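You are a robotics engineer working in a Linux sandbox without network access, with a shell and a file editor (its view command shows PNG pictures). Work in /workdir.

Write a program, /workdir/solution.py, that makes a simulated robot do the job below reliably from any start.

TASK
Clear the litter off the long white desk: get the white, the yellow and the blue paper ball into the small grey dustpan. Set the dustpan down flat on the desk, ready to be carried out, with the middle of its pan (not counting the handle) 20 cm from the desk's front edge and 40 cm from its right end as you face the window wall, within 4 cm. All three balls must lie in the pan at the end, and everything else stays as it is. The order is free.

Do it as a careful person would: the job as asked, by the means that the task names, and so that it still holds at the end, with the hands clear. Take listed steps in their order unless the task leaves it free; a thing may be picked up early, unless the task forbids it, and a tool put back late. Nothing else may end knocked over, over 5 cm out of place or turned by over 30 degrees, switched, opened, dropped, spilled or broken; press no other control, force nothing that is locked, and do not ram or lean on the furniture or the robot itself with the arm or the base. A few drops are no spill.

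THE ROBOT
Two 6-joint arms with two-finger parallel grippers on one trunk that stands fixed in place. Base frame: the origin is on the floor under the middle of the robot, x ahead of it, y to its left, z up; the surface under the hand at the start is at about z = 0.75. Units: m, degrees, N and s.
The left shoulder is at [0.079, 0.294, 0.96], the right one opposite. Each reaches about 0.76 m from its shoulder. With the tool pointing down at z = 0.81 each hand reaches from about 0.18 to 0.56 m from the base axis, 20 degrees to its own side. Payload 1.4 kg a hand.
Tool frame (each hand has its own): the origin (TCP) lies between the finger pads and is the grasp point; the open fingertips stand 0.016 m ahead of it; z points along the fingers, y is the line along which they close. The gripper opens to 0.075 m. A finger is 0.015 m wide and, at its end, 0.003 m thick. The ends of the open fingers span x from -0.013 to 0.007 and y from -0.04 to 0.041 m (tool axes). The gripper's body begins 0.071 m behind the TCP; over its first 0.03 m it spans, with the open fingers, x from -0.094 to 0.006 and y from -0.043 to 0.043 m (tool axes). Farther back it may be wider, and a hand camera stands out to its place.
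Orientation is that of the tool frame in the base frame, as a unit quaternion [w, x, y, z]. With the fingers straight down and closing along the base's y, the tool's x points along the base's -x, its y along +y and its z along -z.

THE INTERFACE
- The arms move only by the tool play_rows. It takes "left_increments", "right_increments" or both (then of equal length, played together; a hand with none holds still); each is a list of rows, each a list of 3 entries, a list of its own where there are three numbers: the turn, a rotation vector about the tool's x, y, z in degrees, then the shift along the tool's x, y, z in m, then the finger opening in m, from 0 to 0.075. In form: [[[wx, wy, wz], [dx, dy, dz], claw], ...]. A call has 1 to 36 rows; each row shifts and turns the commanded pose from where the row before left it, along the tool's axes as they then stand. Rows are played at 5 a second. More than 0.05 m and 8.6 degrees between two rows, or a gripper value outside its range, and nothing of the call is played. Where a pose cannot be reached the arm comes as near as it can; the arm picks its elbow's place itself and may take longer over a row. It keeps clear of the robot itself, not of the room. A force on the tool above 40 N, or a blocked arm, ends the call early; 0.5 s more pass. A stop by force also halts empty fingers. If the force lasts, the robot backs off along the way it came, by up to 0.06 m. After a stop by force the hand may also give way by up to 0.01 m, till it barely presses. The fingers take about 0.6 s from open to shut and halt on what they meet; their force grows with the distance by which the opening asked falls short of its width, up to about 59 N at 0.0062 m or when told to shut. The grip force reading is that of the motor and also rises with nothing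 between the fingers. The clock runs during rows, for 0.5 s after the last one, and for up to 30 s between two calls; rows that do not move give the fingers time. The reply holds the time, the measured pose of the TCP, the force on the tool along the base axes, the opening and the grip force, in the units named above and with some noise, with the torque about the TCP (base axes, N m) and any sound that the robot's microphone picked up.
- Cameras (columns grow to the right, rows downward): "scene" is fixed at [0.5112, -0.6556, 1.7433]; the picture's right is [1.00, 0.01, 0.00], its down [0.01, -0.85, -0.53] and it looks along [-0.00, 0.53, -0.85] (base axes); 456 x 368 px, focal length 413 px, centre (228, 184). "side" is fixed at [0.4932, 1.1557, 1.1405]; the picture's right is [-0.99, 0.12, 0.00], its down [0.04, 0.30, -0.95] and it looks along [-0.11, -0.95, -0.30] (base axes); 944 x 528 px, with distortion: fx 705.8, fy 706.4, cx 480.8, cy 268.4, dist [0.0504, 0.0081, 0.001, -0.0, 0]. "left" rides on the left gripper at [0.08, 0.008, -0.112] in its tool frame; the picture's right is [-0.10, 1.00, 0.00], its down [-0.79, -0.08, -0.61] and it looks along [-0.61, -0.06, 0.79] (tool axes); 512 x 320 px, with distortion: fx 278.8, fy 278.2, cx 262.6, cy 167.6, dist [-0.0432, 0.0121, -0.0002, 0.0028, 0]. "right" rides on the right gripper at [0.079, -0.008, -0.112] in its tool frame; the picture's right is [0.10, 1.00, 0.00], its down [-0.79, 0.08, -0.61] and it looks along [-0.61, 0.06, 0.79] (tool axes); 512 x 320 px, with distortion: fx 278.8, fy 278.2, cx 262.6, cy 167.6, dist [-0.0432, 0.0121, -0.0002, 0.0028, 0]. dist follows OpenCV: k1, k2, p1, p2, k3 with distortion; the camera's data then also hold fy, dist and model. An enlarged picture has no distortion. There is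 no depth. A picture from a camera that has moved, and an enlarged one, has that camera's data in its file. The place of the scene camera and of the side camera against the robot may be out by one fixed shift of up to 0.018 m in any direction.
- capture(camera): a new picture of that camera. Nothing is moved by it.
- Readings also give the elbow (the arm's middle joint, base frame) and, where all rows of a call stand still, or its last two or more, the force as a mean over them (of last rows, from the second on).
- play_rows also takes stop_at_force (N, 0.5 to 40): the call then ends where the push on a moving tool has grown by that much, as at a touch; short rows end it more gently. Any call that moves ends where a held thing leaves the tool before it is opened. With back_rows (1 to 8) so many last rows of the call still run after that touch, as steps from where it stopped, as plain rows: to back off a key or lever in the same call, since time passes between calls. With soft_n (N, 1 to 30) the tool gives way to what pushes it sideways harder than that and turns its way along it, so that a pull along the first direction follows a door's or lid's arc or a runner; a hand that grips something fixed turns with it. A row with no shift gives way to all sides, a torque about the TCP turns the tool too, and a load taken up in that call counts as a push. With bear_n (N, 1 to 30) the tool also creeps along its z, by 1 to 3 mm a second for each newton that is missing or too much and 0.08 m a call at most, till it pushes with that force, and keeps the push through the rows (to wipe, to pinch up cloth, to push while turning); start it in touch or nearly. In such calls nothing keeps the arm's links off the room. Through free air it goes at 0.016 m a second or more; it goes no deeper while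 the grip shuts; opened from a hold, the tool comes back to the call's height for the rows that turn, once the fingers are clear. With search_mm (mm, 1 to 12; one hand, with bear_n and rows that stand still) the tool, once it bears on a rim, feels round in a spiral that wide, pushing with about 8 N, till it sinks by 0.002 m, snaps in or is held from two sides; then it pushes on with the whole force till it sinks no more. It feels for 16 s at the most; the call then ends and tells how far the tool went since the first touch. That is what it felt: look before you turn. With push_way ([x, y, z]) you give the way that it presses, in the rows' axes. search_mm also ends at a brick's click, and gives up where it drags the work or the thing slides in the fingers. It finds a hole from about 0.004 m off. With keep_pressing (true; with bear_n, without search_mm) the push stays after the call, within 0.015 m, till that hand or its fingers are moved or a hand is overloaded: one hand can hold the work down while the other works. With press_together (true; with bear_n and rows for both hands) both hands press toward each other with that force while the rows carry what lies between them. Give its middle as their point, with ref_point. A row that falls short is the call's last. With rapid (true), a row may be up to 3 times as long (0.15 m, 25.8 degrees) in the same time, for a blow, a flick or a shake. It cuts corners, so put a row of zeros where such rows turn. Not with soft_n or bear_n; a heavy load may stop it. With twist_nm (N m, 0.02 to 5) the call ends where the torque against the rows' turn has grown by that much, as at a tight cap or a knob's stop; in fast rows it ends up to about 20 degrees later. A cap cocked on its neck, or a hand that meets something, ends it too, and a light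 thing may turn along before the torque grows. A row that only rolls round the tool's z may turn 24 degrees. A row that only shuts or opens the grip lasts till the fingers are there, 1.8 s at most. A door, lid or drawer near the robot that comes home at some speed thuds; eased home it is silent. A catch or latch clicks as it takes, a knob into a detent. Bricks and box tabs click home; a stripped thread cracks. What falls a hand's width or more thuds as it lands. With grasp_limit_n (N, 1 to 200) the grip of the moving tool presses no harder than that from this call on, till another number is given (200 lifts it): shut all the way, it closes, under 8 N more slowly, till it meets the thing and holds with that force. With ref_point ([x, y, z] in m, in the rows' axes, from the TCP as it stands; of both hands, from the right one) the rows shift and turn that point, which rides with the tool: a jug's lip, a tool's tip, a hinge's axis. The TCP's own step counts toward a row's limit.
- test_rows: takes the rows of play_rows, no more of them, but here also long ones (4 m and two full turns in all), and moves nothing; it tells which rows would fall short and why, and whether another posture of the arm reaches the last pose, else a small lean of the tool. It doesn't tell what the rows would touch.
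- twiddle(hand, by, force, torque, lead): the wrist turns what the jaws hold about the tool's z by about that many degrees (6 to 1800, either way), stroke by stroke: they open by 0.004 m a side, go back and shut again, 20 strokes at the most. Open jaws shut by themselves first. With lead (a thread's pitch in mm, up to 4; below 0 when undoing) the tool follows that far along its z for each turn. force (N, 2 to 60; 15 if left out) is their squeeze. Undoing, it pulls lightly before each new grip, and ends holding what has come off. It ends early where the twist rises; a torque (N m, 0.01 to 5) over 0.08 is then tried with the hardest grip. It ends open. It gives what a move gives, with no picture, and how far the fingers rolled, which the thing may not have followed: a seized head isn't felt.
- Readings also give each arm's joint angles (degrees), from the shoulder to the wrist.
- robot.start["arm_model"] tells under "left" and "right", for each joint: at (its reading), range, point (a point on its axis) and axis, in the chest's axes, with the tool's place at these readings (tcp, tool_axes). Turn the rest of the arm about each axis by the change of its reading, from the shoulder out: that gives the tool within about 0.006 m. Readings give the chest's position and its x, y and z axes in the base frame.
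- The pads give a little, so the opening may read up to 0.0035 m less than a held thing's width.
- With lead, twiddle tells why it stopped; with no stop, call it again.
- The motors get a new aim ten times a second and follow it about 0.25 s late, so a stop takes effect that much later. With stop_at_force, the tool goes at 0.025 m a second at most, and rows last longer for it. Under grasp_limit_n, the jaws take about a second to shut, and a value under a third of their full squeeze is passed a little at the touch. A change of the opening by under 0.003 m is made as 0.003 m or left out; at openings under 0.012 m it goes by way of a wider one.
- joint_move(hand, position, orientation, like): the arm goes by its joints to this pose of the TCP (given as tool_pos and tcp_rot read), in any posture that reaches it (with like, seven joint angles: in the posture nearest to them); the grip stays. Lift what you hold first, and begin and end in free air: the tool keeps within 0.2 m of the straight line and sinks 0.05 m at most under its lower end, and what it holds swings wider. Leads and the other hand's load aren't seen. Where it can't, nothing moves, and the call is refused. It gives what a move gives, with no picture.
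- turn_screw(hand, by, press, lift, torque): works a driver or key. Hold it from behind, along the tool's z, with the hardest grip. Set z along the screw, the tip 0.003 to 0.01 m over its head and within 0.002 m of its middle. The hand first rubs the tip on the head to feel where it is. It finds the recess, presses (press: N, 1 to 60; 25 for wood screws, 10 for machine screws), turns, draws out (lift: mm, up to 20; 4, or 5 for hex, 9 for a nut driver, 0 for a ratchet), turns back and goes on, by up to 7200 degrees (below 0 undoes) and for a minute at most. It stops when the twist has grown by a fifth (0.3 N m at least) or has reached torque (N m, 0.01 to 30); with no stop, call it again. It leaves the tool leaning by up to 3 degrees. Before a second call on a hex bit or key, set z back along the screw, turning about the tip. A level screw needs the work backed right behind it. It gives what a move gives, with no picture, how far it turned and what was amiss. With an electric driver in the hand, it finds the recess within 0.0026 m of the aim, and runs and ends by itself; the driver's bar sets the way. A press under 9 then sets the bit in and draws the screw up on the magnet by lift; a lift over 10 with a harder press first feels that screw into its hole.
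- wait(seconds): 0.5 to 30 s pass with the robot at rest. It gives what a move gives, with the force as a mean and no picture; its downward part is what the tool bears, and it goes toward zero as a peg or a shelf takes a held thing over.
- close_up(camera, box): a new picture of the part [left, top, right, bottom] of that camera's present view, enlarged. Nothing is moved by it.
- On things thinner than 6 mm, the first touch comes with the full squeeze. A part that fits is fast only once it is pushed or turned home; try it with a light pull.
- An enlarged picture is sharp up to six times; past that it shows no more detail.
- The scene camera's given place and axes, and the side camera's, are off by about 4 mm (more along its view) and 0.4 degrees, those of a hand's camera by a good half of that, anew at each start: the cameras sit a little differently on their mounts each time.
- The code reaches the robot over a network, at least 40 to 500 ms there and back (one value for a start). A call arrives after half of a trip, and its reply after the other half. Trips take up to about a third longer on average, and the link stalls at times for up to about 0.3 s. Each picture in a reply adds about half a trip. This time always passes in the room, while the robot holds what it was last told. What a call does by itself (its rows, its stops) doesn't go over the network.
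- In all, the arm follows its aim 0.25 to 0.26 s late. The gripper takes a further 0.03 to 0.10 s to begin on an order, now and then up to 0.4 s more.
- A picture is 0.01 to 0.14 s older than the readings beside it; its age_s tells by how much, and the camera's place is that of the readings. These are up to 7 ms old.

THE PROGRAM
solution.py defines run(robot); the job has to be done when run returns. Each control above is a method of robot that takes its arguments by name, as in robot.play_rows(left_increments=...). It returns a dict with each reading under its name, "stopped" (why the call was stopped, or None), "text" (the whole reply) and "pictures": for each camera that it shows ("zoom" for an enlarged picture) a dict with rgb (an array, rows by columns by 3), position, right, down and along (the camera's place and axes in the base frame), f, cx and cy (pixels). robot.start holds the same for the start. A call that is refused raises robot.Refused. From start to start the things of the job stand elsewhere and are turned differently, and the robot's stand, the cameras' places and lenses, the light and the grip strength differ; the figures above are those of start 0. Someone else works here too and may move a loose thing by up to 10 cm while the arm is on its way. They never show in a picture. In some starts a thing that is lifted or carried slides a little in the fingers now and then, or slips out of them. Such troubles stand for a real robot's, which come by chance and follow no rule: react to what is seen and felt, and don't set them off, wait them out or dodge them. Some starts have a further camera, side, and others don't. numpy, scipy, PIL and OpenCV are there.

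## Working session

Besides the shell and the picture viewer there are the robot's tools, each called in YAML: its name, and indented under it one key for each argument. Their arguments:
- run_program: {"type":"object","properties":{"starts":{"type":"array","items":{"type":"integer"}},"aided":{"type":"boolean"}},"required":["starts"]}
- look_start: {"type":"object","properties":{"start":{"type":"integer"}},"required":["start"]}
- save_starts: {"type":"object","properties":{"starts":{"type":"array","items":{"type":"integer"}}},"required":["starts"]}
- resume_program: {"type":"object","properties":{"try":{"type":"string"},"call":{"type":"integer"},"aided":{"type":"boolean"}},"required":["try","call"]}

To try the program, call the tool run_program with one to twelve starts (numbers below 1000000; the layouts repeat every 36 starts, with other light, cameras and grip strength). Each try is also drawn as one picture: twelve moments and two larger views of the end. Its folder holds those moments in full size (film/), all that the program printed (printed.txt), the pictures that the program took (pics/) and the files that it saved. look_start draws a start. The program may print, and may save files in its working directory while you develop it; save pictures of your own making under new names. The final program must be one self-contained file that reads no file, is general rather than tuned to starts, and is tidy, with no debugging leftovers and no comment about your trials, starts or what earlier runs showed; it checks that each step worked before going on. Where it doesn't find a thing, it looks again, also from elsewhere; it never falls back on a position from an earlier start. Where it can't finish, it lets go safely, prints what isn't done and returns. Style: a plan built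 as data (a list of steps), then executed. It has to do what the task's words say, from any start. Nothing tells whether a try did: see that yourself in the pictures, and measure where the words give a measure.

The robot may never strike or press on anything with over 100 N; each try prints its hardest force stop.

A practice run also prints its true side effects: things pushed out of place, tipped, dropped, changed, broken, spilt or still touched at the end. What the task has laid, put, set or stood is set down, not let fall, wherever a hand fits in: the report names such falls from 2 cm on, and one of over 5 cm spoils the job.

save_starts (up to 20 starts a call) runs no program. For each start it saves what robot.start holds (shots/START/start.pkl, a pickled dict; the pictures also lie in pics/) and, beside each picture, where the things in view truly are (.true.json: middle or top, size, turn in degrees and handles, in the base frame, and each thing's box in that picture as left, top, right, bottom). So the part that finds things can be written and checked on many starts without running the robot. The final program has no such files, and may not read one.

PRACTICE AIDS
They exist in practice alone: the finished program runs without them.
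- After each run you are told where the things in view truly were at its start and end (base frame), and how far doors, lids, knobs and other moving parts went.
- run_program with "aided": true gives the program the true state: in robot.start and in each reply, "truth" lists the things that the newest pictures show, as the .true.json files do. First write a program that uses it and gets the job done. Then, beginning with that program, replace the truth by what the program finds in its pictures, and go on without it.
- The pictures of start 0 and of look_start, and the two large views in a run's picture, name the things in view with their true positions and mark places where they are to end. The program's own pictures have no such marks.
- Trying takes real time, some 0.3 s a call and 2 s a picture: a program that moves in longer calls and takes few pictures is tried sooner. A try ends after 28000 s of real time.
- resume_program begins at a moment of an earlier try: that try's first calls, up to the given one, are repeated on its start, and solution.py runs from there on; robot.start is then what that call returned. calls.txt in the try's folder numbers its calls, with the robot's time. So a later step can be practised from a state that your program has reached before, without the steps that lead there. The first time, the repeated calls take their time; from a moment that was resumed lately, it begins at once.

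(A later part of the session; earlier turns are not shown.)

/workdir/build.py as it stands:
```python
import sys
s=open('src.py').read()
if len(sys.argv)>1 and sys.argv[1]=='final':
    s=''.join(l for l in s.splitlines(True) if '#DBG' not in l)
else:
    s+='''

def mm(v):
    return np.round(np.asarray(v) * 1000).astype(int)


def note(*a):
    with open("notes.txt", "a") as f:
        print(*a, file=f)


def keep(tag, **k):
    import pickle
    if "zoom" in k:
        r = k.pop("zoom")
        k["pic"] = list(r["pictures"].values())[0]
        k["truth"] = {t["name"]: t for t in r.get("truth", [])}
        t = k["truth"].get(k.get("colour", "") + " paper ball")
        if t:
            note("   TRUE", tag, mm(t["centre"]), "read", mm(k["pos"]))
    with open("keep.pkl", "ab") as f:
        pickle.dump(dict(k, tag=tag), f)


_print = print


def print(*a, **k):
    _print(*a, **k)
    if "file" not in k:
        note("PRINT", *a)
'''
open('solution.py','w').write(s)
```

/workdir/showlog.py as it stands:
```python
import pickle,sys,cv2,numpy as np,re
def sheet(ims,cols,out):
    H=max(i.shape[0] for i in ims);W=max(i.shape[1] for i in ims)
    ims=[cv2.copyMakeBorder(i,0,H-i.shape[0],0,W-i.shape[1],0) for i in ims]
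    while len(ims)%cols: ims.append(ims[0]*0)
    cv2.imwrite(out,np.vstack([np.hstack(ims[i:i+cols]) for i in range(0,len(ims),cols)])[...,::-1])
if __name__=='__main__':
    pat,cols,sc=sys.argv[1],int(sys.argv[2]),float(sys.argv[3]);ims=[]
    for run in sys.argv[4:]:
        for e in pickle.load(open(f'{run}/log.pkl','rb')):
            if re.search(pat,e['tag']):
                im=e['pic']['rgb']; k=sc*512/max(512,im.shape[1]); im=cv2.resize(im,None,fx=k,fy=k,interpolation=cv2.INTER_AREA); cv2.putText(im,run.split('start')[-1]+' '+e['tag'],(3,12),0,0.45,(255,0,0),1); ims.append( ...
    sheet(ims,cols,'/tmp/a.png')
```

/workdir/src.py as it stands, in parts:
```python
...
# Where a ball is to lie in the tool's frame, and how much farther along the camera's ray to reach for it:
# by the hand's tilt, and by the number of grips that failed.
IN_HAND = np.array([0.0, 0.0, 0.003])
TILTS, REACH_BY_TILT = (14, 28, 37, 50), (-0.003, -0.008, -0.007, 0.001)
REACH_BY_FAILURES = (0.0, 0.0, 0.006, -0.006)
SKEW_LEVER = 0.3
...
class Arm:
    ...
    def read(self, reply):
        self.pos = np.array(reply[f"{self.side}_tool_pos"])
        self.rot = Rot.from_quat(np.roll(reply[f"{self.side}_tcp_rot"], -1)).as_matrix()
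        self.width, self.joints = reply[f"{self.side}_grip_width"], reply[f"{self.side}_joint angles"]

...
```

run_program:
  starts: [2077,2113,2149,2089,2091,2094,2116,2117,2120,2103,2109,2098]

```text
start 2077: the program ran to its end; ended at 223 s after 131 calls; force stops 0; side effects: none; picture: runs/026_start2077/film.png
truly, at the start (base frame, m): white paper ball middle [0.497, 0.272, 0.766], turned -146.0 degrees; dustpan top [0.61, -0.142, 0.755], turned 90.0 degrees; yellow paper ball middle [0.519, 0.076, 0.766], turned -125.0 degrees; blue paper ball middle [0.525, 0.159, 0.766], turned -104.0 degrees; small dustpan middle [0.61, -0.18, 0.782], turned 90.0 degrees; long desk top top [0.57, 0.03, 0.75], turned -90.0 degrees; sponge middle [0.66, 0.26, 0.766]; yellow dust cloth middle [0.565, 0.415, 0.751], its own corners [[0.461, 0.504, 0.751], [0.474, 0.317, 0.751], [0.66, 0.335, 0.758], [0.649, 0.519, 0.751]], 96% lying open; spray cleaner trigger middle [0.696, 0.377, 0.975], turned to -0.0 degrees (shut 0.0, open 20.0); spray cleaner middle [0.73, 0.365, 0.885], turned -20.0 degrees; lid middle [0.79, 0.23, 0.96], turned -90.0 degrees
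truly, at the end (base frame, m): white paper ball middle [0.474, -0.151, 0.77], turned 152.0 degrees; dustpan top [0.402, -0.159, 0.755], turned 89.0 degrees; yellow paper ball middle [0.354, -0.139, 0.77], turned -156.0 degrees; blue paper ball middle [0.395, -0.162, 0.767], turned 32.0 degrees; small dustpan middle [0.401, -0.196, 0.782], turned 89.0 degrees; long desk top top [0.57, 0.03, 0.75], turned -90.0 degrees; yellow dust cloth middle [0.565, 0.415, 0.751], its own corners [[0.461, 0.504, 0.751], [0.474, 0.317, 0.751], [0.66, 0.335, 0.758], [0.649, 0.519, 0.751]], 96% lying open
truly, parts that move: spray cleaner trigger turns from 0 (shut) to 20 (open) degrees: -0 at the start, -0 to -0 on the way, -0 at the end; desk fan speed dial turns from 0 (shut) to 120 (open) degrees: 0 at the start, 0 to 0 on the way, 0 at the end; desk fan vanes turns from 0 (shut) to 180 (open) degrees: 0 at the start, 0 to 0 on the way, 0 at the end; desk lamp switch slides from 0 (shut) to 2 (open) mm: -0 at the start, -0 to -0 on the way, -0 at the end
Setback: stopped in row 6 (left hand): the held thing left the tool; the commanded pose is now the measured one
Done.

start 2113: the program ran to its end; ended at 175 s after 118 calls; force stops 0; side effects: none; picture: runs/026_start2113/film.png
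truly, at the start (base frame, m): white paper ball middle [0.497, 0.272, 0.766], turned -146.0 degrees; dustpan top [0.61, -0.142, 0.755], turned 90.0 degrees; yellow paper ball middle [0.519, 0.076, 0.766], turned -125.0 degrees; blue paper ball middle [0.525, 0.159, 0.766], turned -104.0 degrees; small dustpan middle [0.61, -0.18, 0.782], turned 90.0 degrees; long desk top top [0.57, 0.03, 0.75], turned -90.0 degrees; yellow dust cloth middle [0.565, 0.415, 0.751], its own corners [[0.461, 0.504, 0.751], [0.474, 0.317, 0.751], [0.66, 0.335, 0.758], [0.649, 0.519, 0.751]], 96% lying open; spray cleaner trigger middle [0.696, 0.377, 0.975], turned to -0.0 degrees (shut 0.0, open 20.0)
truly, at the end (base frame, m): white paper ball middle [0.475, -0.132, 0.77], turned 148.0 degrees; dustpan top [0.408, -0.155, 0.755], turned 88.0 degrees; yellow paper ball middle [0.358, -0.133, 0.77], turned -165.0 degrees; blue paper ball middle [0.411, -0.157, 0.77], turned -141.0 degrees; small dustpan middle [0.406, -0.193, 0.782], turned 88.0 degrees; long desk top top [0.57, 0.03, 0.75], turned -90.0 degrees; yellow dust cloth middle [0.565, 0.415, 0.751], its own corners [[0.461, 0.504, 0.751], [0.474, 0.317, 0.751], [0.66, 0.335, 0.758], [0.649, 0.519, 0.751]], 96% lying open
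truly, parts that move: spray cleaner trigger turns from 0 (shut) to 20 (open) degrees: -0 at the start, -0 to -0 on the way, -0 at the end; desk fan speed dial turns from 0 (shut) to 120 (open) degrees: 0 at the start, 0 to 0 on the way, 0 at the end; desk fan vanes turns from 0 (shut) to 180 (open) degrees: 0 at the start, 0 to 0 on the way, 0 at the end; desk lamp switch slides from 0 (shut) to 2 (open) mm: -0 at the start, -0 to -0 on the way, -0 at the end; blue chest top drawer slides from 0 (shut) to 280 (open) mm: 0 at the start, 0 to 0 on the way, 0 at the end
Setback: the dustpan's handle is not where it was
Done.

start 2149: the program ran to its end; ended at 178 s after 106 calls; force stops 0; side effects: none; picture: runs/026_start2149/film.png
truly, at the start (base frame, m): white paper ball middle [0.497, 0.272, 0.766], turned -146.0 degrees; dustpan top [0.61, -0.142, 0.755], turned 90.0 degrees; yellow paper ball middle [0.519, 0.076, 0.766], turned -125.0 degrees; blue paper ball middle [0.525, 0.159, 0.766], turned -104.0 degrees; small dustpan middle [0.61, -0.18, 0.782], turned 90.0 degrees; long desk top top [0.57, 0.03, 0.75], turned -90.0 degrees; yellow dust cloth middle [0.565, 0.415, 0.751], its own corners [[0.461, 0.504, 0.751], [0.474, 0.317, 0.751], [0.66, 0.335, 0.758], [0.649, 0.519, 0.751]], 96% lying open; sponge middle [0.66, 0.26, 0.766]; spray cleaner trigger middle [0.696, 0.377, 0.975], turned to -0.0 degrees (shut 0.0, open 20.0); spray cleaner middle [0.73, 0.365, 0.885], turned -20.0 degrees; lid middle [0.79, 0.23, 0.96], turned -90.0 degrees
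truly, at the end (base frame, m): white paper ball middle [0.456, -0.142, 0.77], turned 174.0 degrees; dustpan top [0.401, -0.164, 0.755], turned 88.0 degrees; yellow paper ball middle [0.352, -0.144, 0.77], turned -161.0 degrees; blue paper ball middle [0.411, -0.174, 0.769], turned -144.0 degrees; small dustpan middle [0.4, -0.202, 0.782], turned 88.0 degrees; long desk top top [0.57, 0.03, 0.75], turned -90.0 degrees; yellow dust cloth middle [0.565, 0.415, 0.751], its own corners [[0.461, 0.504, 0.751], [0.474, 0.317, 0.751], [0.66, 0.335, 0.758], [0.649, 0.519, 0.751]], 96% lying open
truly, parts that move: spray cleaner trigger turns from 0 (shut) to 20 (open) degrees: -0 at the start, -0 to -0 on the way, -0 at the end; desk fan speed dial turns from 0 (shut) to 120 (open) degrees: 0 at the start, 0 to 0 on the way, 0 at the end; desk fan vanes turns from 0 (shut) to 180 (open) degrees: 0 at the start, 0 to 0 on the way, 0 at the end; desk lamp switch slides from 0 (shut) to 2 (open) mm: -0 at the start, -0 to -0 on the way, -0 at the end
Done.

start 2089: the program ran to its end; ended at 200 s after 107 calls; force stops 0; side effects: none; picture: runs/026_start2089/film.png
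truly, at the start (base frame, m): white paper ball middle [0.474, 0.075, 0.766], turned -155.0 degrees; dustpan top [0.514, -0.251, 0.755], turned 106.0 degrees; yellow paper ball middle [0.658, 0.007, 0.766], turned 88.0 degrees; blue paper ball middle [0.526, 0.177, 0.766], turned -44.0 degrees; small dustpan middle [0.524, -0.288, 0.782], turned 106.0 degrees; long desk top top [0.57, -0.07, 0.75], turned -90.0 degrees; yellow dust cloth middle [0.565, 0.315, 0.751], its own corners [[0.461, 0.404, 0.751], [0.474, 0.217, 0.751], [0.66, 0.235, 0.758], [0.649, 0.419, 0.751]], 96% lying open; spray cleaner trigger middle [0.696, 0.277, 0.975], turned to -0.0 degrees (shut 0.0, open 20.0)
truly, at the end (base frame, m): white paper ball middle [0.461, -0.254, 0.77], turned 172.0 degrees; dustpan top [0.402, -0.254, 0.755], turned 92.0 degrees; yellow paper ball middle [0.343, -0.229, 0.77], turned 54.0 degrees; blue paper ball middle [0.397, -0.251, 0.771], turned -113.0 degrees; small dustpan middle [0.403, -0.292, 0.782], turned 92.0 degrees; long desk top top [0.57, -0.07, 0.75], turned -90.0 degrees; yellow dust cloth middle [0.565, 0.315, 0.751], its own corners [[0.461, 0.404, 0.751], [0.474, 0.217, 0.751], [0.66, 0.235, 0.758], [0.649, 0.419, 0.751]], 96% lying open
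truly, parts that move: spray cleaner trigger turns from 0 (shut) to 20 (open) degrees: -0 at the start, -0 to -0 on the way, -0 at the end; desk fan speed dial turns from 0 (shut) to 120 (open) degrees: 0 at the start, 0 to 0 on the way, 0 at the end; desk fan vanes turns from 0 (shut) to 180 (open) degrees: 0 at the start, 0 to 0 on the way, 0 at the end; desk lamp switch slides from 0 (shut) to 2 (open) mm: -0 at the start, -0 to -0 on the way, -0 at the end
Done.

start 2091: the program ran to its end; ended at 193 s after 129 calls; force stops 0; side effects: none; picture: runs/026_start2091/film.png
truly, at the start (base frame, m): white paper ball middle [0.561, 0.176, 0.766], turned 179.0 degrees; dustpan top [0.601, -0.102, 0.755], turned 10.0 degrees; yellow paper ball middle [0.645, 0.101, 0.766], turned -174.0 degrees; blue paper ball middle [0.591, 0.273, 0.766], turned 10.0 degrees; small dustpan middle [0.564, -0.109, 0.782], turned 10.0 degrees; long desk top top [0.62, 0.03, 0.75], turned -90.0 degrees
truly, at the end (base frame, m): white paper ball middle [0.501, -0.154, 0.77], turned 152.0 degrees; dustpan top [0.449, -0.154, 0.755], turned 91.0 degrees; yellow paper ball middle [0.379, -0.139, 0.77], turned 146.0 degrees; blue paper ball middle [0.438, -0.168, 0.769], turned -39.0 degrees; small dustpan middle [0.45, -0.192, 0.782], turned 91.0 degrees; long desk top top [0.62, 0.03, 0.75], turned -90.0 degrees
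truly, parts that move: desk lamp switch slides from 0 (shut) to 2 (open) mm: -0 at the start, -0 to -0 on the way, -0 at the end; desk fan speed dial turns from 0 (shut) to 120 (open) degrees: 0 at the start, 0 to 0 on the way, 0 at the end; desk fan vanes turns from 0 (shut) to 180 (open) degrees: 0 at the start, 0 to 0 on the way, 0 at the end; spray cleaner trigger turns from 0 (shut) to 20 (open) degrees: -0 at the start, -0 to -0 on the way, -0 at the end
Done.

start 2094: the program ran to its end; ended at 218 s after 106 calls; force stops 0; side effects: none; picture: runs/026_start2094/film.png
truly, at the start (base frame, m): white paper ball middle [0.549, 0.049, 0.766], turned 116.0 degrees; dustpan top [0.552, -0.181, 0.755], turned 94.0 degrees; yellow paper ball middle [0.667, 0.023, 0.766], turned -116.0 degrees; blue paper ball middle [0.69, 0.101, 0.766], turned -65.0 degrees; small dustpan middle [0.555, -0.219, 0.782], turned 94.0 degrees; long desk top top [0.57, -0.02, 0.75], turned -90.0 degrees; yellow dust cloth middle [0.565, 0.365, 0.751], its own corners [[0.461, 0.454, 0.751], [0.474, 0.267, 0.751], [0.66, 0.285, 0.758], [0.649, 0.469, 0.751]], 96% lying open; spray cleaner trigger middle [0.696, 0.327, 0.975], turned to -0.0 degrees (shut 0.0, open 20.0)
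truly, at the end (base frame, m): white paper ball middle [0.456, -0.205, 0.77], turned 81.0 degrees; dustpan top [0.394, -0.211, 0.755], turned 91.0 degrees; yellow paper ball middle [0.337, -0.18, 0.77], turned -153.0 degrees; blue paper ball middle [0.386, -0.203, 0.77], turned -100.0 degrees; small dustpan middle [0.395, -0.249, 0.782], turned 91.0 degrees; long desk top top [0.57, -0.02, 0.75], turned -90.0 degrees; yellow dust cloth middle [0.565, 0.365, 0.751], its own corners [[0.461, 0.454, 0.751], [0.474, 0.267, 0.751], [0.66, 0.285, 0.758], [0.649, 0.469, 0.751]], 96% lying open
truly, parts that move: spray cleaner trigger turns from 0 (shut) to 20 (open) degrees: -0 at the start, -0 to -0 on the way, -0 at the end; desk fan speed dial turns from 0 (shut) to 120 (open) degrees: 0 at the start, 0 to 0 on the way, 0 at the end; desk fan vanes turns from 0 (shut) to 180 (open) degrees: 0 at the start, 0 to 0 on the way, 0 at the end; desk lamp switch slides from 0 (shut) to 2 (open) mm: -0 at the start, -0 to -0 on the way, -0 at the end
Done.

start 2116: the program ran to its end; ended at 165 s after 110 calls; force stops 0; side effects: none; picture: runs/026_start2116/film.png
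truly, at the start (base frame, m): white paper ball middle [0.532, 0.23, 0.766], turned 133.0 degrees; dustpan top [0.487, -0.176, 0.755], turned -13.0 degrees; yellow paper ball middle [0.586, 0.089, 0.766], turned -79.0 degrees; blue paper ball middle [0.7, 0.119, 0.766], turned 113.0 degrees; small dustpan middle [0.451, -0.167, 0.782], turned -13.0 degrees; long desk top top [0.57, 0.03, 0.75], turned -90.0 degrees; yellow dust cloth middle [0.565, 0.415, 0.751], its own corners [[0.461, 0.504, 0.751], [0.474, 0.317, 0.751], [0.66, 0.335, 0.758], [0.649, 0.519, 0.751]], 96% lying open; spray cleaner trigger middle [0.696, 0.377, 0.975], turned to -0.0 degrees (shut 0.0, open 20.0)
truly, at the end (base frame, m): white paper ball middle [0.458, -0.138, 0.77], turned 91.0 degrees; dustpan top [0.403, -0.158, 0.755], turned 92.0 degrees; yellow paper ball middle [0.405, -0.168, 0.77], turned -96.0 degrees; blue paper ball middle [0.324, -0.11, 0.769], turned 66.0 degrees; small dustpan middle [0.404, -0.195, 0.782], turned 92.0 degrees; long desk top top [0.57, 0.03, 0.75], turned -90.0 degrees; yellow dust cloth middle [0.565, 0.415, 0.751], its own corners [[0.461, 0.504, 0.751], [0.474, 0.317, 0.751], [0.66, 0.335, 0.758], [0.649, 0.519, 0.751]], 96% lying open
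truly, parts that move: spray cleaner trigger turns from 0 (shut) to 20 (open) degrees: -0 at the start, -0 to -0 on the way, -0 at the end; desk fan speed dial turns from 0 (shut) to 120 (open) degrees: 0 at the start, 0 to 0 on the way, 0 at the end; desk fan vanes turns from 0 (shut) to 180 (open) degrees: 0 at the start, 0 to 0 on the way, 0 at the end; desk lamp switch slides from 0 (shut) to 2 (open) mm: -0 at the start, -0 to -0 on the way, -0 at the end
Done.

start 2117: the program ran to its end; ended at 171 s after 107 calls; force stops 0; side effects: none; picture: runs/026_start2117/film.png
truly, at the start (base frame, m): white paper ball middle [0.499, 0.123, 0.766], turned -62.0 degrees; dustpan top [0.489, -0.146, 0.755], turned 81.0 degrees; yellow paper ball middle [0.686, 0.048, 0.766], turned 61.0 degrees; blue paper ball middle [0.577, 0.144, 0.766], turned 51.0 degrees; small dustpan middle [0.483, -0.183, 0.782], turned 81.0 degrees; long desk top top [0.57, 0.03, 0.75], turned -90.0 degrees; yellow dust cloth middle [0.565, 0.415, 0.751], its own corners [[0.461, 0.504, 0.751], [0.474, 0.317, 0.751], [0.66, 0.335, 0.758], [0.649, 0.519, 0.751]], 96% lying open; spray cleaner trigger middle [0.696, 0.377, 0.975], turned to -0.0 degrees (shut 0.0, open 20.0)
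truly, at the end (base frame, m): white paper ball middle [0.463, -0.159, 0.77], turned -89.0 degrees; dustpan top [0.402, -0.158, 0.755], turned 91.0 degrees; yellow paper ball middle [0.329, -0.136, 0.77], turned 19.0 degrees; blue paper ball middle [0.392, -0.167, 0.769], turned 14.0 degrees; small dustpan middle [0.402, -0.195, 0.782], turned 91.0 degrees; long desk top top [0.57, 0.03, 0.75], turned -90.0 degrees; yellow dust cloth middle [0.565, 0.415, 0.751], its own corners [[0.461, 0.504, 0.751], [0.474, 0.317, 0.751], [0.66, 0.335, 0.758], [0.649, 0.519, 0.751]], 96% lying open
truly, parts that move: spray cleaner trigger turns from 0 (shut) to 20 (open) degrees: -0 at the start, -0 to -0 on the way, -0 at the end; desk fan speed dial turns from 0 (shut) to 120 (open) degrees: 0 at the start, 0 to 0 on the way, 0 at the end; desk fan vanes turns from 0 (shut) to 180 (open) degrees: 0 at the start, 0 to 0 on the way, 0 at the end; desk lamp switch slides from 0 (shut) to 2 (open) mm: -0 at the start, -0 to -0 on the way, -0 at the end
Done.

start 2120: the program ran to its end; ended at 159 s after 110 calls; force stops 0; side effects: none; picture: runs/026_start2120/film.png
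truly, at the start (base frame, m): white paper ball middle [0.587, 0.207, 0.766], turned 41.0 degrees; dustpan top [0.66, -0.142, 0.755], turned 90.0 degrees; yellow paper ball middle [0.656, 0.034, 0.766], turned 12.0 degrees; blue paper ball middle [0.721, 0.141, 0.766], turned -40.0 degrees; small dustpan middle [0.66, -0.18, 0.782], turned 90.0 degrees; long desk top top [0.62, 0.03, 0.75], turned -90.0 degrees; yellow dust cloth middle [0.615, 0.415, 0.751], its own corners [[0.511, 0.504, 0.751], [0.524, 0.317, 0.751], [0.71, 0.335, 0.758], [0.699, 0.519, 0.751]], 96% lying open
truly, at the end (base frame, m): white paper ball middle [0.498, -0.166, 0.769], turned -42.0 degrees; dustpan top [0.453, -0.152, 0.755], turned 88.0 degrees; yellow paper ball middle [0.446, -0.169, 0.769], turned -33.0 degrees; blue paper ball middle [0.393, -0.147, 0.768], turned -89.0 degrees; small dustpan middle [0.452, -0.19, 0.782], turned 88.0 degrees; long desk top top [0.62, 0.03, 0.75], turned -90.0 degrees
truly, parts that move: desk fan speed dial turns from 0 (shut) to 120 (open) degrees: 0 at the start, 0 to 0 on the way, 0 at the end; desk fan vanes turns from 0 (shut) to 180 (open) degrees: 0 at the start, 0 to 0 on the way, 0 at the end; desk lamp switch slides from 0 (shut) to 2 (open) mm: -0 at the start, -0 to -0 on the way, -0 at the end; spray cleaner trigger turns from 0 (shut) to 20 (open) degrees: -0 at the start, -0 to -0 on the way, -0 at the end; blue chest top drawer slides from 0 (shut) to 280 (open) mm: 0 at the start, 0 to 0 on the way, 0 at the end
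Done.

start 2103: the program ran to its end; ended at 236 s after 118 calls; force stops 0; side effects: none; picture: runs/026_start2103/film.png
truly, at the start (base frame, m): white paper ball middle [0.557, 0.073, 0.766], turned 162.0 degrees; dustpan top [0.543, -0.215, 0.755], turned 2.0 degrees; yellow paper ball middle [0.626, -0.005, 0.766], turned 68.0 degrees; blue paper ball middle [0.667, 0.058, 0.766], turned -88.0 degrees; small dustpan middle [0.505, -0.217, 0.782], turned 2.0 degrees; long desk top top [0.62, -0.02, 0.75], turned -90.0 degrees; yellow dust cloth middle [0.615, 0.365, 0.751], its own corners [[0.511, 0.454, 0.751], [0.524, 0.267, 0.751], [0.71, 0.285, 0.758], [0.699, 0.469, 0.751]], 96% lying open
truly, at the end (base frame, m): white paper ball middle [0.497, -0.187, 0.77], turned 142.0 degrees; dustpan top [0.439, -0.196, 0.755], turned 91.0 degrees; yellow paper ball middle [0.424, -0.209, 0.77], turned 51.0 degrees; blue paper ball middle [0.379, -0.177, 0.77], turned -118.0 degrees; small dustpan middle [0.44, -0.234, 0.782], turned 91.0 degrees; long desk top top [0.62, -0.02, 0.75], turned -90.0 degrees
truly, parts that move: desk fan speed dial turns from 0 (shut) to 120 (open) degrees: 0 at the start, 0 to 0 on the way, 0 at the end; desk fan vanes turns from 0 (shut) to 180 (open) degrees: 0 at the start, 0 to 0 on the way, 0 at the end; spray cleaner trigger turns from 0 (shut) to 20 (open) degrees: -0 at the start, -0 to -0 on the way, -0 at the end; desk lamp switch slides from 0 (shut) to 2 (open) mm: -0 at the start, -0 to -0 on the way, -0 at the end
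Done.

start 2109: the program ran to its end; ended at 252 s after 131 calls; force stops 0; side effects: none; picture: runs/026_start2109/film.png
truly, at the start (base frame, m): white paper ball middle [0.527, 0.213, 0.766], turned -150.0 degrees; dustpan top [0.66, -0.092, 0.755], turned 90.0 degrees; yellow paper ball middle [0.672, 0.117, 0.766], turned -76.0 degrees; blue paper ball middle [0.664, 0.193, 0.766], turned 48.0 degrees; small dustpan middle [0.66, -0.13, 0.782], turned 90.0 degrees; long desk top top [0.62, 0.08, 0.75], turned -90.0 degrees; yellow dust cloth middle [0.615, 0.465, 0.751], its own corners [[0.511, 0.554, 0.751], [0.524, 0.367, 0.751], [0.71, 0.385, 0.758], [0.699, 0.569, 0.751]], 96% lying open
truly, at the end (base frame, m): white paper ball middle [0.501, -0.117, 0.769], turned 156.0 degrees; dustpan top [0.45, -0.109, 0.755], turned 88.0 degrees; yellow paper ball middle [0.376, -0.09, 0.77], turned -91.0 degrees; blue paper ball middle [0.437, -0.125, 0.769], turned 9.0 degrees; small dustpan middle [0.449, -0.146, 0.782], turned 88.0 degrees; long desk top top [0.62, 0.08, 0.75], turned -90.0 degrees; yellow dust cloth middle [0.615, 0.465, 0.751], its own corners [[0.511, 0.554, 0.751], [0.524, 0.367, 0.751], [0.71, 0.385, 0.758], [0.699, 0.569, 0.751]], 96% lying open
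truly, parts that move: desk fan speed dial turns from 0 (shut) to 120 (open) degrees: 0 at the start, 0 to 0 on the way, 0 at the end; desk fan vanes turns from 0 (shut) to 180 (open) degrees: 0 at the start, 0 to 0 on the way, 0 at the end; desk lamp switch slides from 0 (shut) to 2 (open) mm: -0 at the start, -0 to -0 on the way, -0 at the end; spray cleaner trigger turns from 0 (shut) to 20 (open) degrees: -0 at the start, -0 to -0 on the way, -0 at the end
Setback: the fingers missed the yellow ball
Done.

start 2098: the program ran to its end; ended at 164 s after 111 calls; force stops 0; side effects: none; picture: runs/026_start2098/film.png
truly, at the start (base frame, m): white paper ball middle [0.496, 0.05, 0.766], turned -55.0 degrees; dustpan top [0.481, -0.232, 0.755], turned -8.0 degrees; yellow paper ball middle [0.644, 0.005, 0.766], turned -46.0 degrees; blue paper ball middle [0.562, 0.187, 0.766], turned -31.0 degrees; small dustpan middle [0.444, -0.227, 0.782], turned -8.0 degrees; long desk top top [0.57, -0.02, 0.75], turned -90.0 degrees; yellow dust cloth middle [0.565, 0.365, 0.751], its own corners [[0.461, 0.454, 0.751], [0.474, 0.267, 0.751], [0.66, 0.285, 0.758], [0.649, 0.469, 0.751]], 96% lying open; spray cleaner trigger middle [0.696, 0.327, 0.975], turned to -0.0 degrees (shut 0.0, open 20.0)
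truly, at the end (base frame, m): white paper ball middle [0.455, -0.218, 0.769], turned -75.0 degrees; dustpan top [0.402, -0.208, 0.755], turned 90.0 degrees; yellow paper ball middle [0.329, -0.19, 0.77], turned -85.0 degrees; blue paper ball middle [0.391, -0.231, 0.769], turned -76.0 degrees; small dustpan middle [0.402, -0.246, 0.782], turned 90.0 degrees; long desk top top [0.57, -0.02, 0.75], turned -90.0 degrees; yellow dust cloth middle [0.565, 0.365, 0.751], its own corners [[0.461, 0.454, 0.751], [0.474, 0.267, 0.751], [0.66, 0.285, 0.758], [0.649, 0.469, 0.751]], 96% lying open
truly, parts that move: spray cleaner trigger turns from 0 (shut) to 20 (open) degrees: -0 at the start, -0 to -0 on the way, -0 at the end; desk fan speed dial turns from 0 (shut) to 120 (open) degrees: 0 at the start, 0 to 0 on the way, 0 at the end; desk fan vanes turns from 0 (shut) to 180 (open) degrees: 0 at the start, 0 to 0 on the way, 0 at the end; desk lamp switch slides from 0 (shut) to 2 (open) mm: -0 at the start, -0 to -0 on the way, -0 at the end
Done.
```

```bash
cd /workdir; grep -A13 "yellow ball into" runs/026_start2109/notes.txt | cut -c1-120 | head -34; echo; grep -B14 "PRINT Setback" runs/026_start2077/notes.txt | cut -c1-120; echo; grep -A24 "blue ball into" runs/026_start2116/notes.txt | cut -c1-120; ls runs/026_start2109/pics/*_left.png | xargs -n1 basename | tr '\n' ' '
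```

```text
== put the yellow ball into the dustpan
 seek yellow 0.99 [671 135 766] True
  view 1.00 [658 129 764] lean 0.5 miss 0.1 tilt 44 lag [1 2 7] in hand [  2 -13 169]
  view 0.98 [664 121 764] lean 0.9 miss 0.1 tilt 44 lag [-3 -2  3] in hand [ 2 79 99]
  view 0.99 [669 122 762] lean 1.3 miss 0.1 tilt 44 lag [-1 -1  4] in hand [  3   0 108]
  view 0.99 [665 120 763] lean 0.9 miss 0.8 tilt 46 lag [0 0 4] in hand [11 -1 52]
   settle [1 1 2] [ 0  0 -4] [64. 66.  4.]
  view 0.96 [663 118 763] lean 0.8 miss 1.1 tilt 47 lag [2 1 6] in hand [ 2 -3  4]
 ball width 0
PRINT Setback: the fingers missed the yellow ball
pan 0.91 [ 448 -100  750] 88.5
  in pan white 0.89 [ -6 -55  20]
  in pan blue 0.94 [-18  13  20]
pan off [3 1 0]
== put the yellow ball into the dustpan
 seek yellow 0.99 [695 132 766] True
  view 1.00 [681 128 764] lean 0.6 miss 0.1 tilt 50 lag [2 2 6] in hand [  4 -12 165]
  view 0.99 [691 118 762] lean 1.2 miss 0.1 tilt 50 lag [ 0 -3  5] in hand [  5  80 102]
  view 0.99 [695 119 761] lean 1.5 miss 0.1 tilt 50 lag [ 1 -1  4] in hand [  4  -2 111]
  view 0.97 [692 115 762] lean 1.6 miss 0.9 tilt 49 lag [1 0 6] in hand [12 -2 53]
   settle [1 2 1] [-1  0 -6] [71. 55.  5.]
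  view 0.97 [690 114 762] lean 1.6 miss 1.0 tilt 49 lag [2 2 7] in hand [ 2 -4  1]
 ball width 28
 pan at gate 0.60 [1 4 0] [ 3  1 -4] offset [ -2 -17  -4]
   settle [-1  1  0] [-2 -2 -4] [56. 63. 45.]
   down [  2  -3 -13] 32
pan 0.92 [ 448 -100  750] 88.5
  in pan white 0.90 [ -5 -55  20]

   down [  4  -5 -15] 38
pan 0.86 [ 401 -158  750] 89.0
  in pan white 0.88 [ 17 -75  20]
pan off [4 0 0]
== put the blue ball into the dustpan
 seek blue 0.89 [526 167 766] True
  view 0.92 [538 155 767] lean -0.6 miss 0.1 tilt 13 lag [ 1  2 -2] in hand [-34 -13 170]
  view 0.95 [529 151 767] lean -2.4 miss 0.2 tilt 14 lag [ 0 -1  4] in hand [16 67 95]
  view 0.95 [529 156 766] lean -3.5 miss 0.3 tilt 14 lag [-1 -1  3] in hand [ 9 -1 97]
  view 0.96 [529 156 766] lean -3.5 miss 0.2 tilt 14 lag [-2  1  3] in hand [-4 -1 58]
   settle [2 0 1] [ 2 -1 -3] [56. 69. 41.]
  view 0.94 [528 156 766] lean -3.6 miss 0.3 tilt 14 lag [0 1 4] in hand [ 0 -1  6]
 ball width 28
 pan at gate 0.86 [0 0 0] [-2  0 -4] offset [  2 -11   0]
PRINT Setback: stopped in row 6 (left hand): the held thing left the tool; the commanded pose is now the measured one

== put the blue ball into the dustpan
 seek blue 0.99 [705 119 766] True
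  view 0.92 [732 105 775] lean -2.4 miss 0.5 tilt 54 lag [2 1 8] in hand [-39  -9 190]
  view 0.95 [718 116 779] lean -2.9 miss 0.2 tilt 54 lag [-1 -3  7] in hand [12 84 83]
  view 1.00 [696 112 783] lean -3.7 miss 0.3 tilt 54 lag [-1 -1  3] in hand [19  2 65]
  view 0.97 [694 111 784] lean -3.7 miss 0.6 tilt 54 lag [0 0 5] in hand [ 6  2 54]
   settle [ 1 -1  2] [ 0  0 -5] [66. 61. -2.]
  view 0.98 [692 110 784] lean -3.9 miss 1.3 tilt 54 lag [ 1 -1  7] in hand [ 4 -1  1]
 ball width 28
 pan at gate 0.59 [ 0 -2  0] [ 2  1 -4] offset [-11  -7  18]
   settle [ 1 -2  3] [-2 -1 -5] [50. 69. 35.]
   down [  0  -1 -29] 42
   down [ 0 -1 -1] 41
pan 0.96 [ 404 -158  750] 91.0
  in pan white 0.89 [ 14 -57  20]
  in pan yellow 0.97 [-9 -3 20]
  in pan blue 0.96 [49 76 20]
pan off [5 1 0]
pan off [5 1 0]
PRINT Done.
000_left.png 041_left.png 043_left.png 046_left.png 048_left.png 051_left.png 052_left.png 061_left.png 073_left.png 075_left.png 077_left.png 080_left.png 082_left.png 084_left.png 094_left.png 106_left.png 108_left.png 110_left.png 113_left.png 115_left.png 116_left.png 130_left.png 133_left.png 135_left.png 137_left.png 139_left.png 140_left.png 149_left.png 
```

```bash
cd /workdir; python - <<'E'
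import cv2,glob,numpy as np
from showlog import sheet
ims=[]
for n in (113,116,137,140,149):
    f=glob.glob(f'runs/026_start2109/pics/{n:03d}_*.png')[0]
    im=cv2.imread(f)[...,::-1].copy()[30:250,150:380]; im=cv2.resize(im,None,fx=1.7,fy=1.7,interpolation=cv2.INTER_CUBIC)
    cv2.putText(im,f.split('/')[-1],(3,12),0,0.45,(255,0,0),1); ims.append(im)
sheet(ims,3,'/tmp/a.png')
E
```

```text
(no output)
```

View /tmp/a.png

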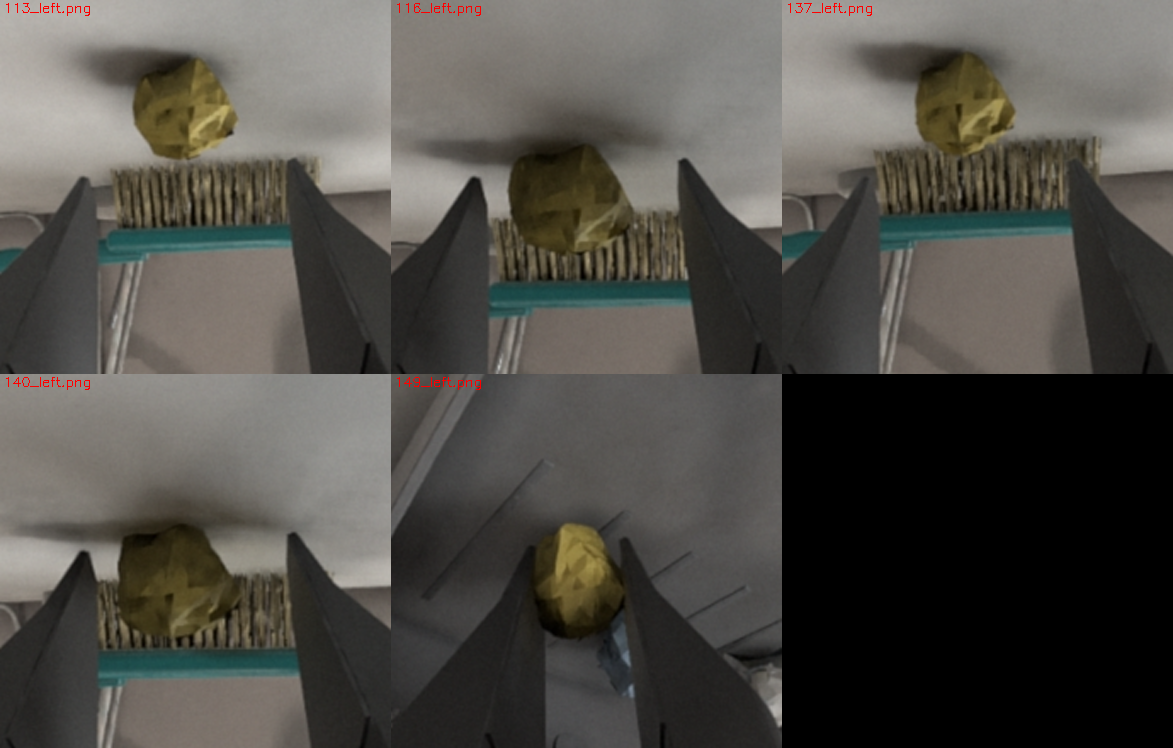

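```bash
cd /workdir; python - <<'E'
s=open('src.py').read()
def rep(a,b):
    global s
    assert s.count(a)==1,(s.count(a),a)
    s=s.replace(a,b)
rep('''# by the hand's tilt, and by the number of grips that failed.''','''# by the hand's tilt, and by the number of earlier grips on that ball.''')
rep('TILTS, REACH_BY_TILT = (14, 28, 37, 50), (-0.003, -0.008, -0.007, 0.001)','TILTS, REACH_BY_TILT = (14, 28, 37, 49), (-0.003, -0.008, -0.007, 0.005)')
rep('REACH_BY_FAILURES = (0.0, 0.0, 0.006, -0.006)','REACH_BY_GRIPS = (0.0, 0.004, -0.005, 0.008)')
s=s.replace('REACH_BY_FAILURES','REACH_BY_GRIPS')
open('src.py','w').write(s)
E
cp src.py src_v4.py; python build.py final; python -m py_compile solution.py && echo ok; awk 'length>120{print FNR": "length}' solution.py; grep -c "note(\|keep(\|DBG\|truth\|open(" solution.py
```

```text
ok
0
```

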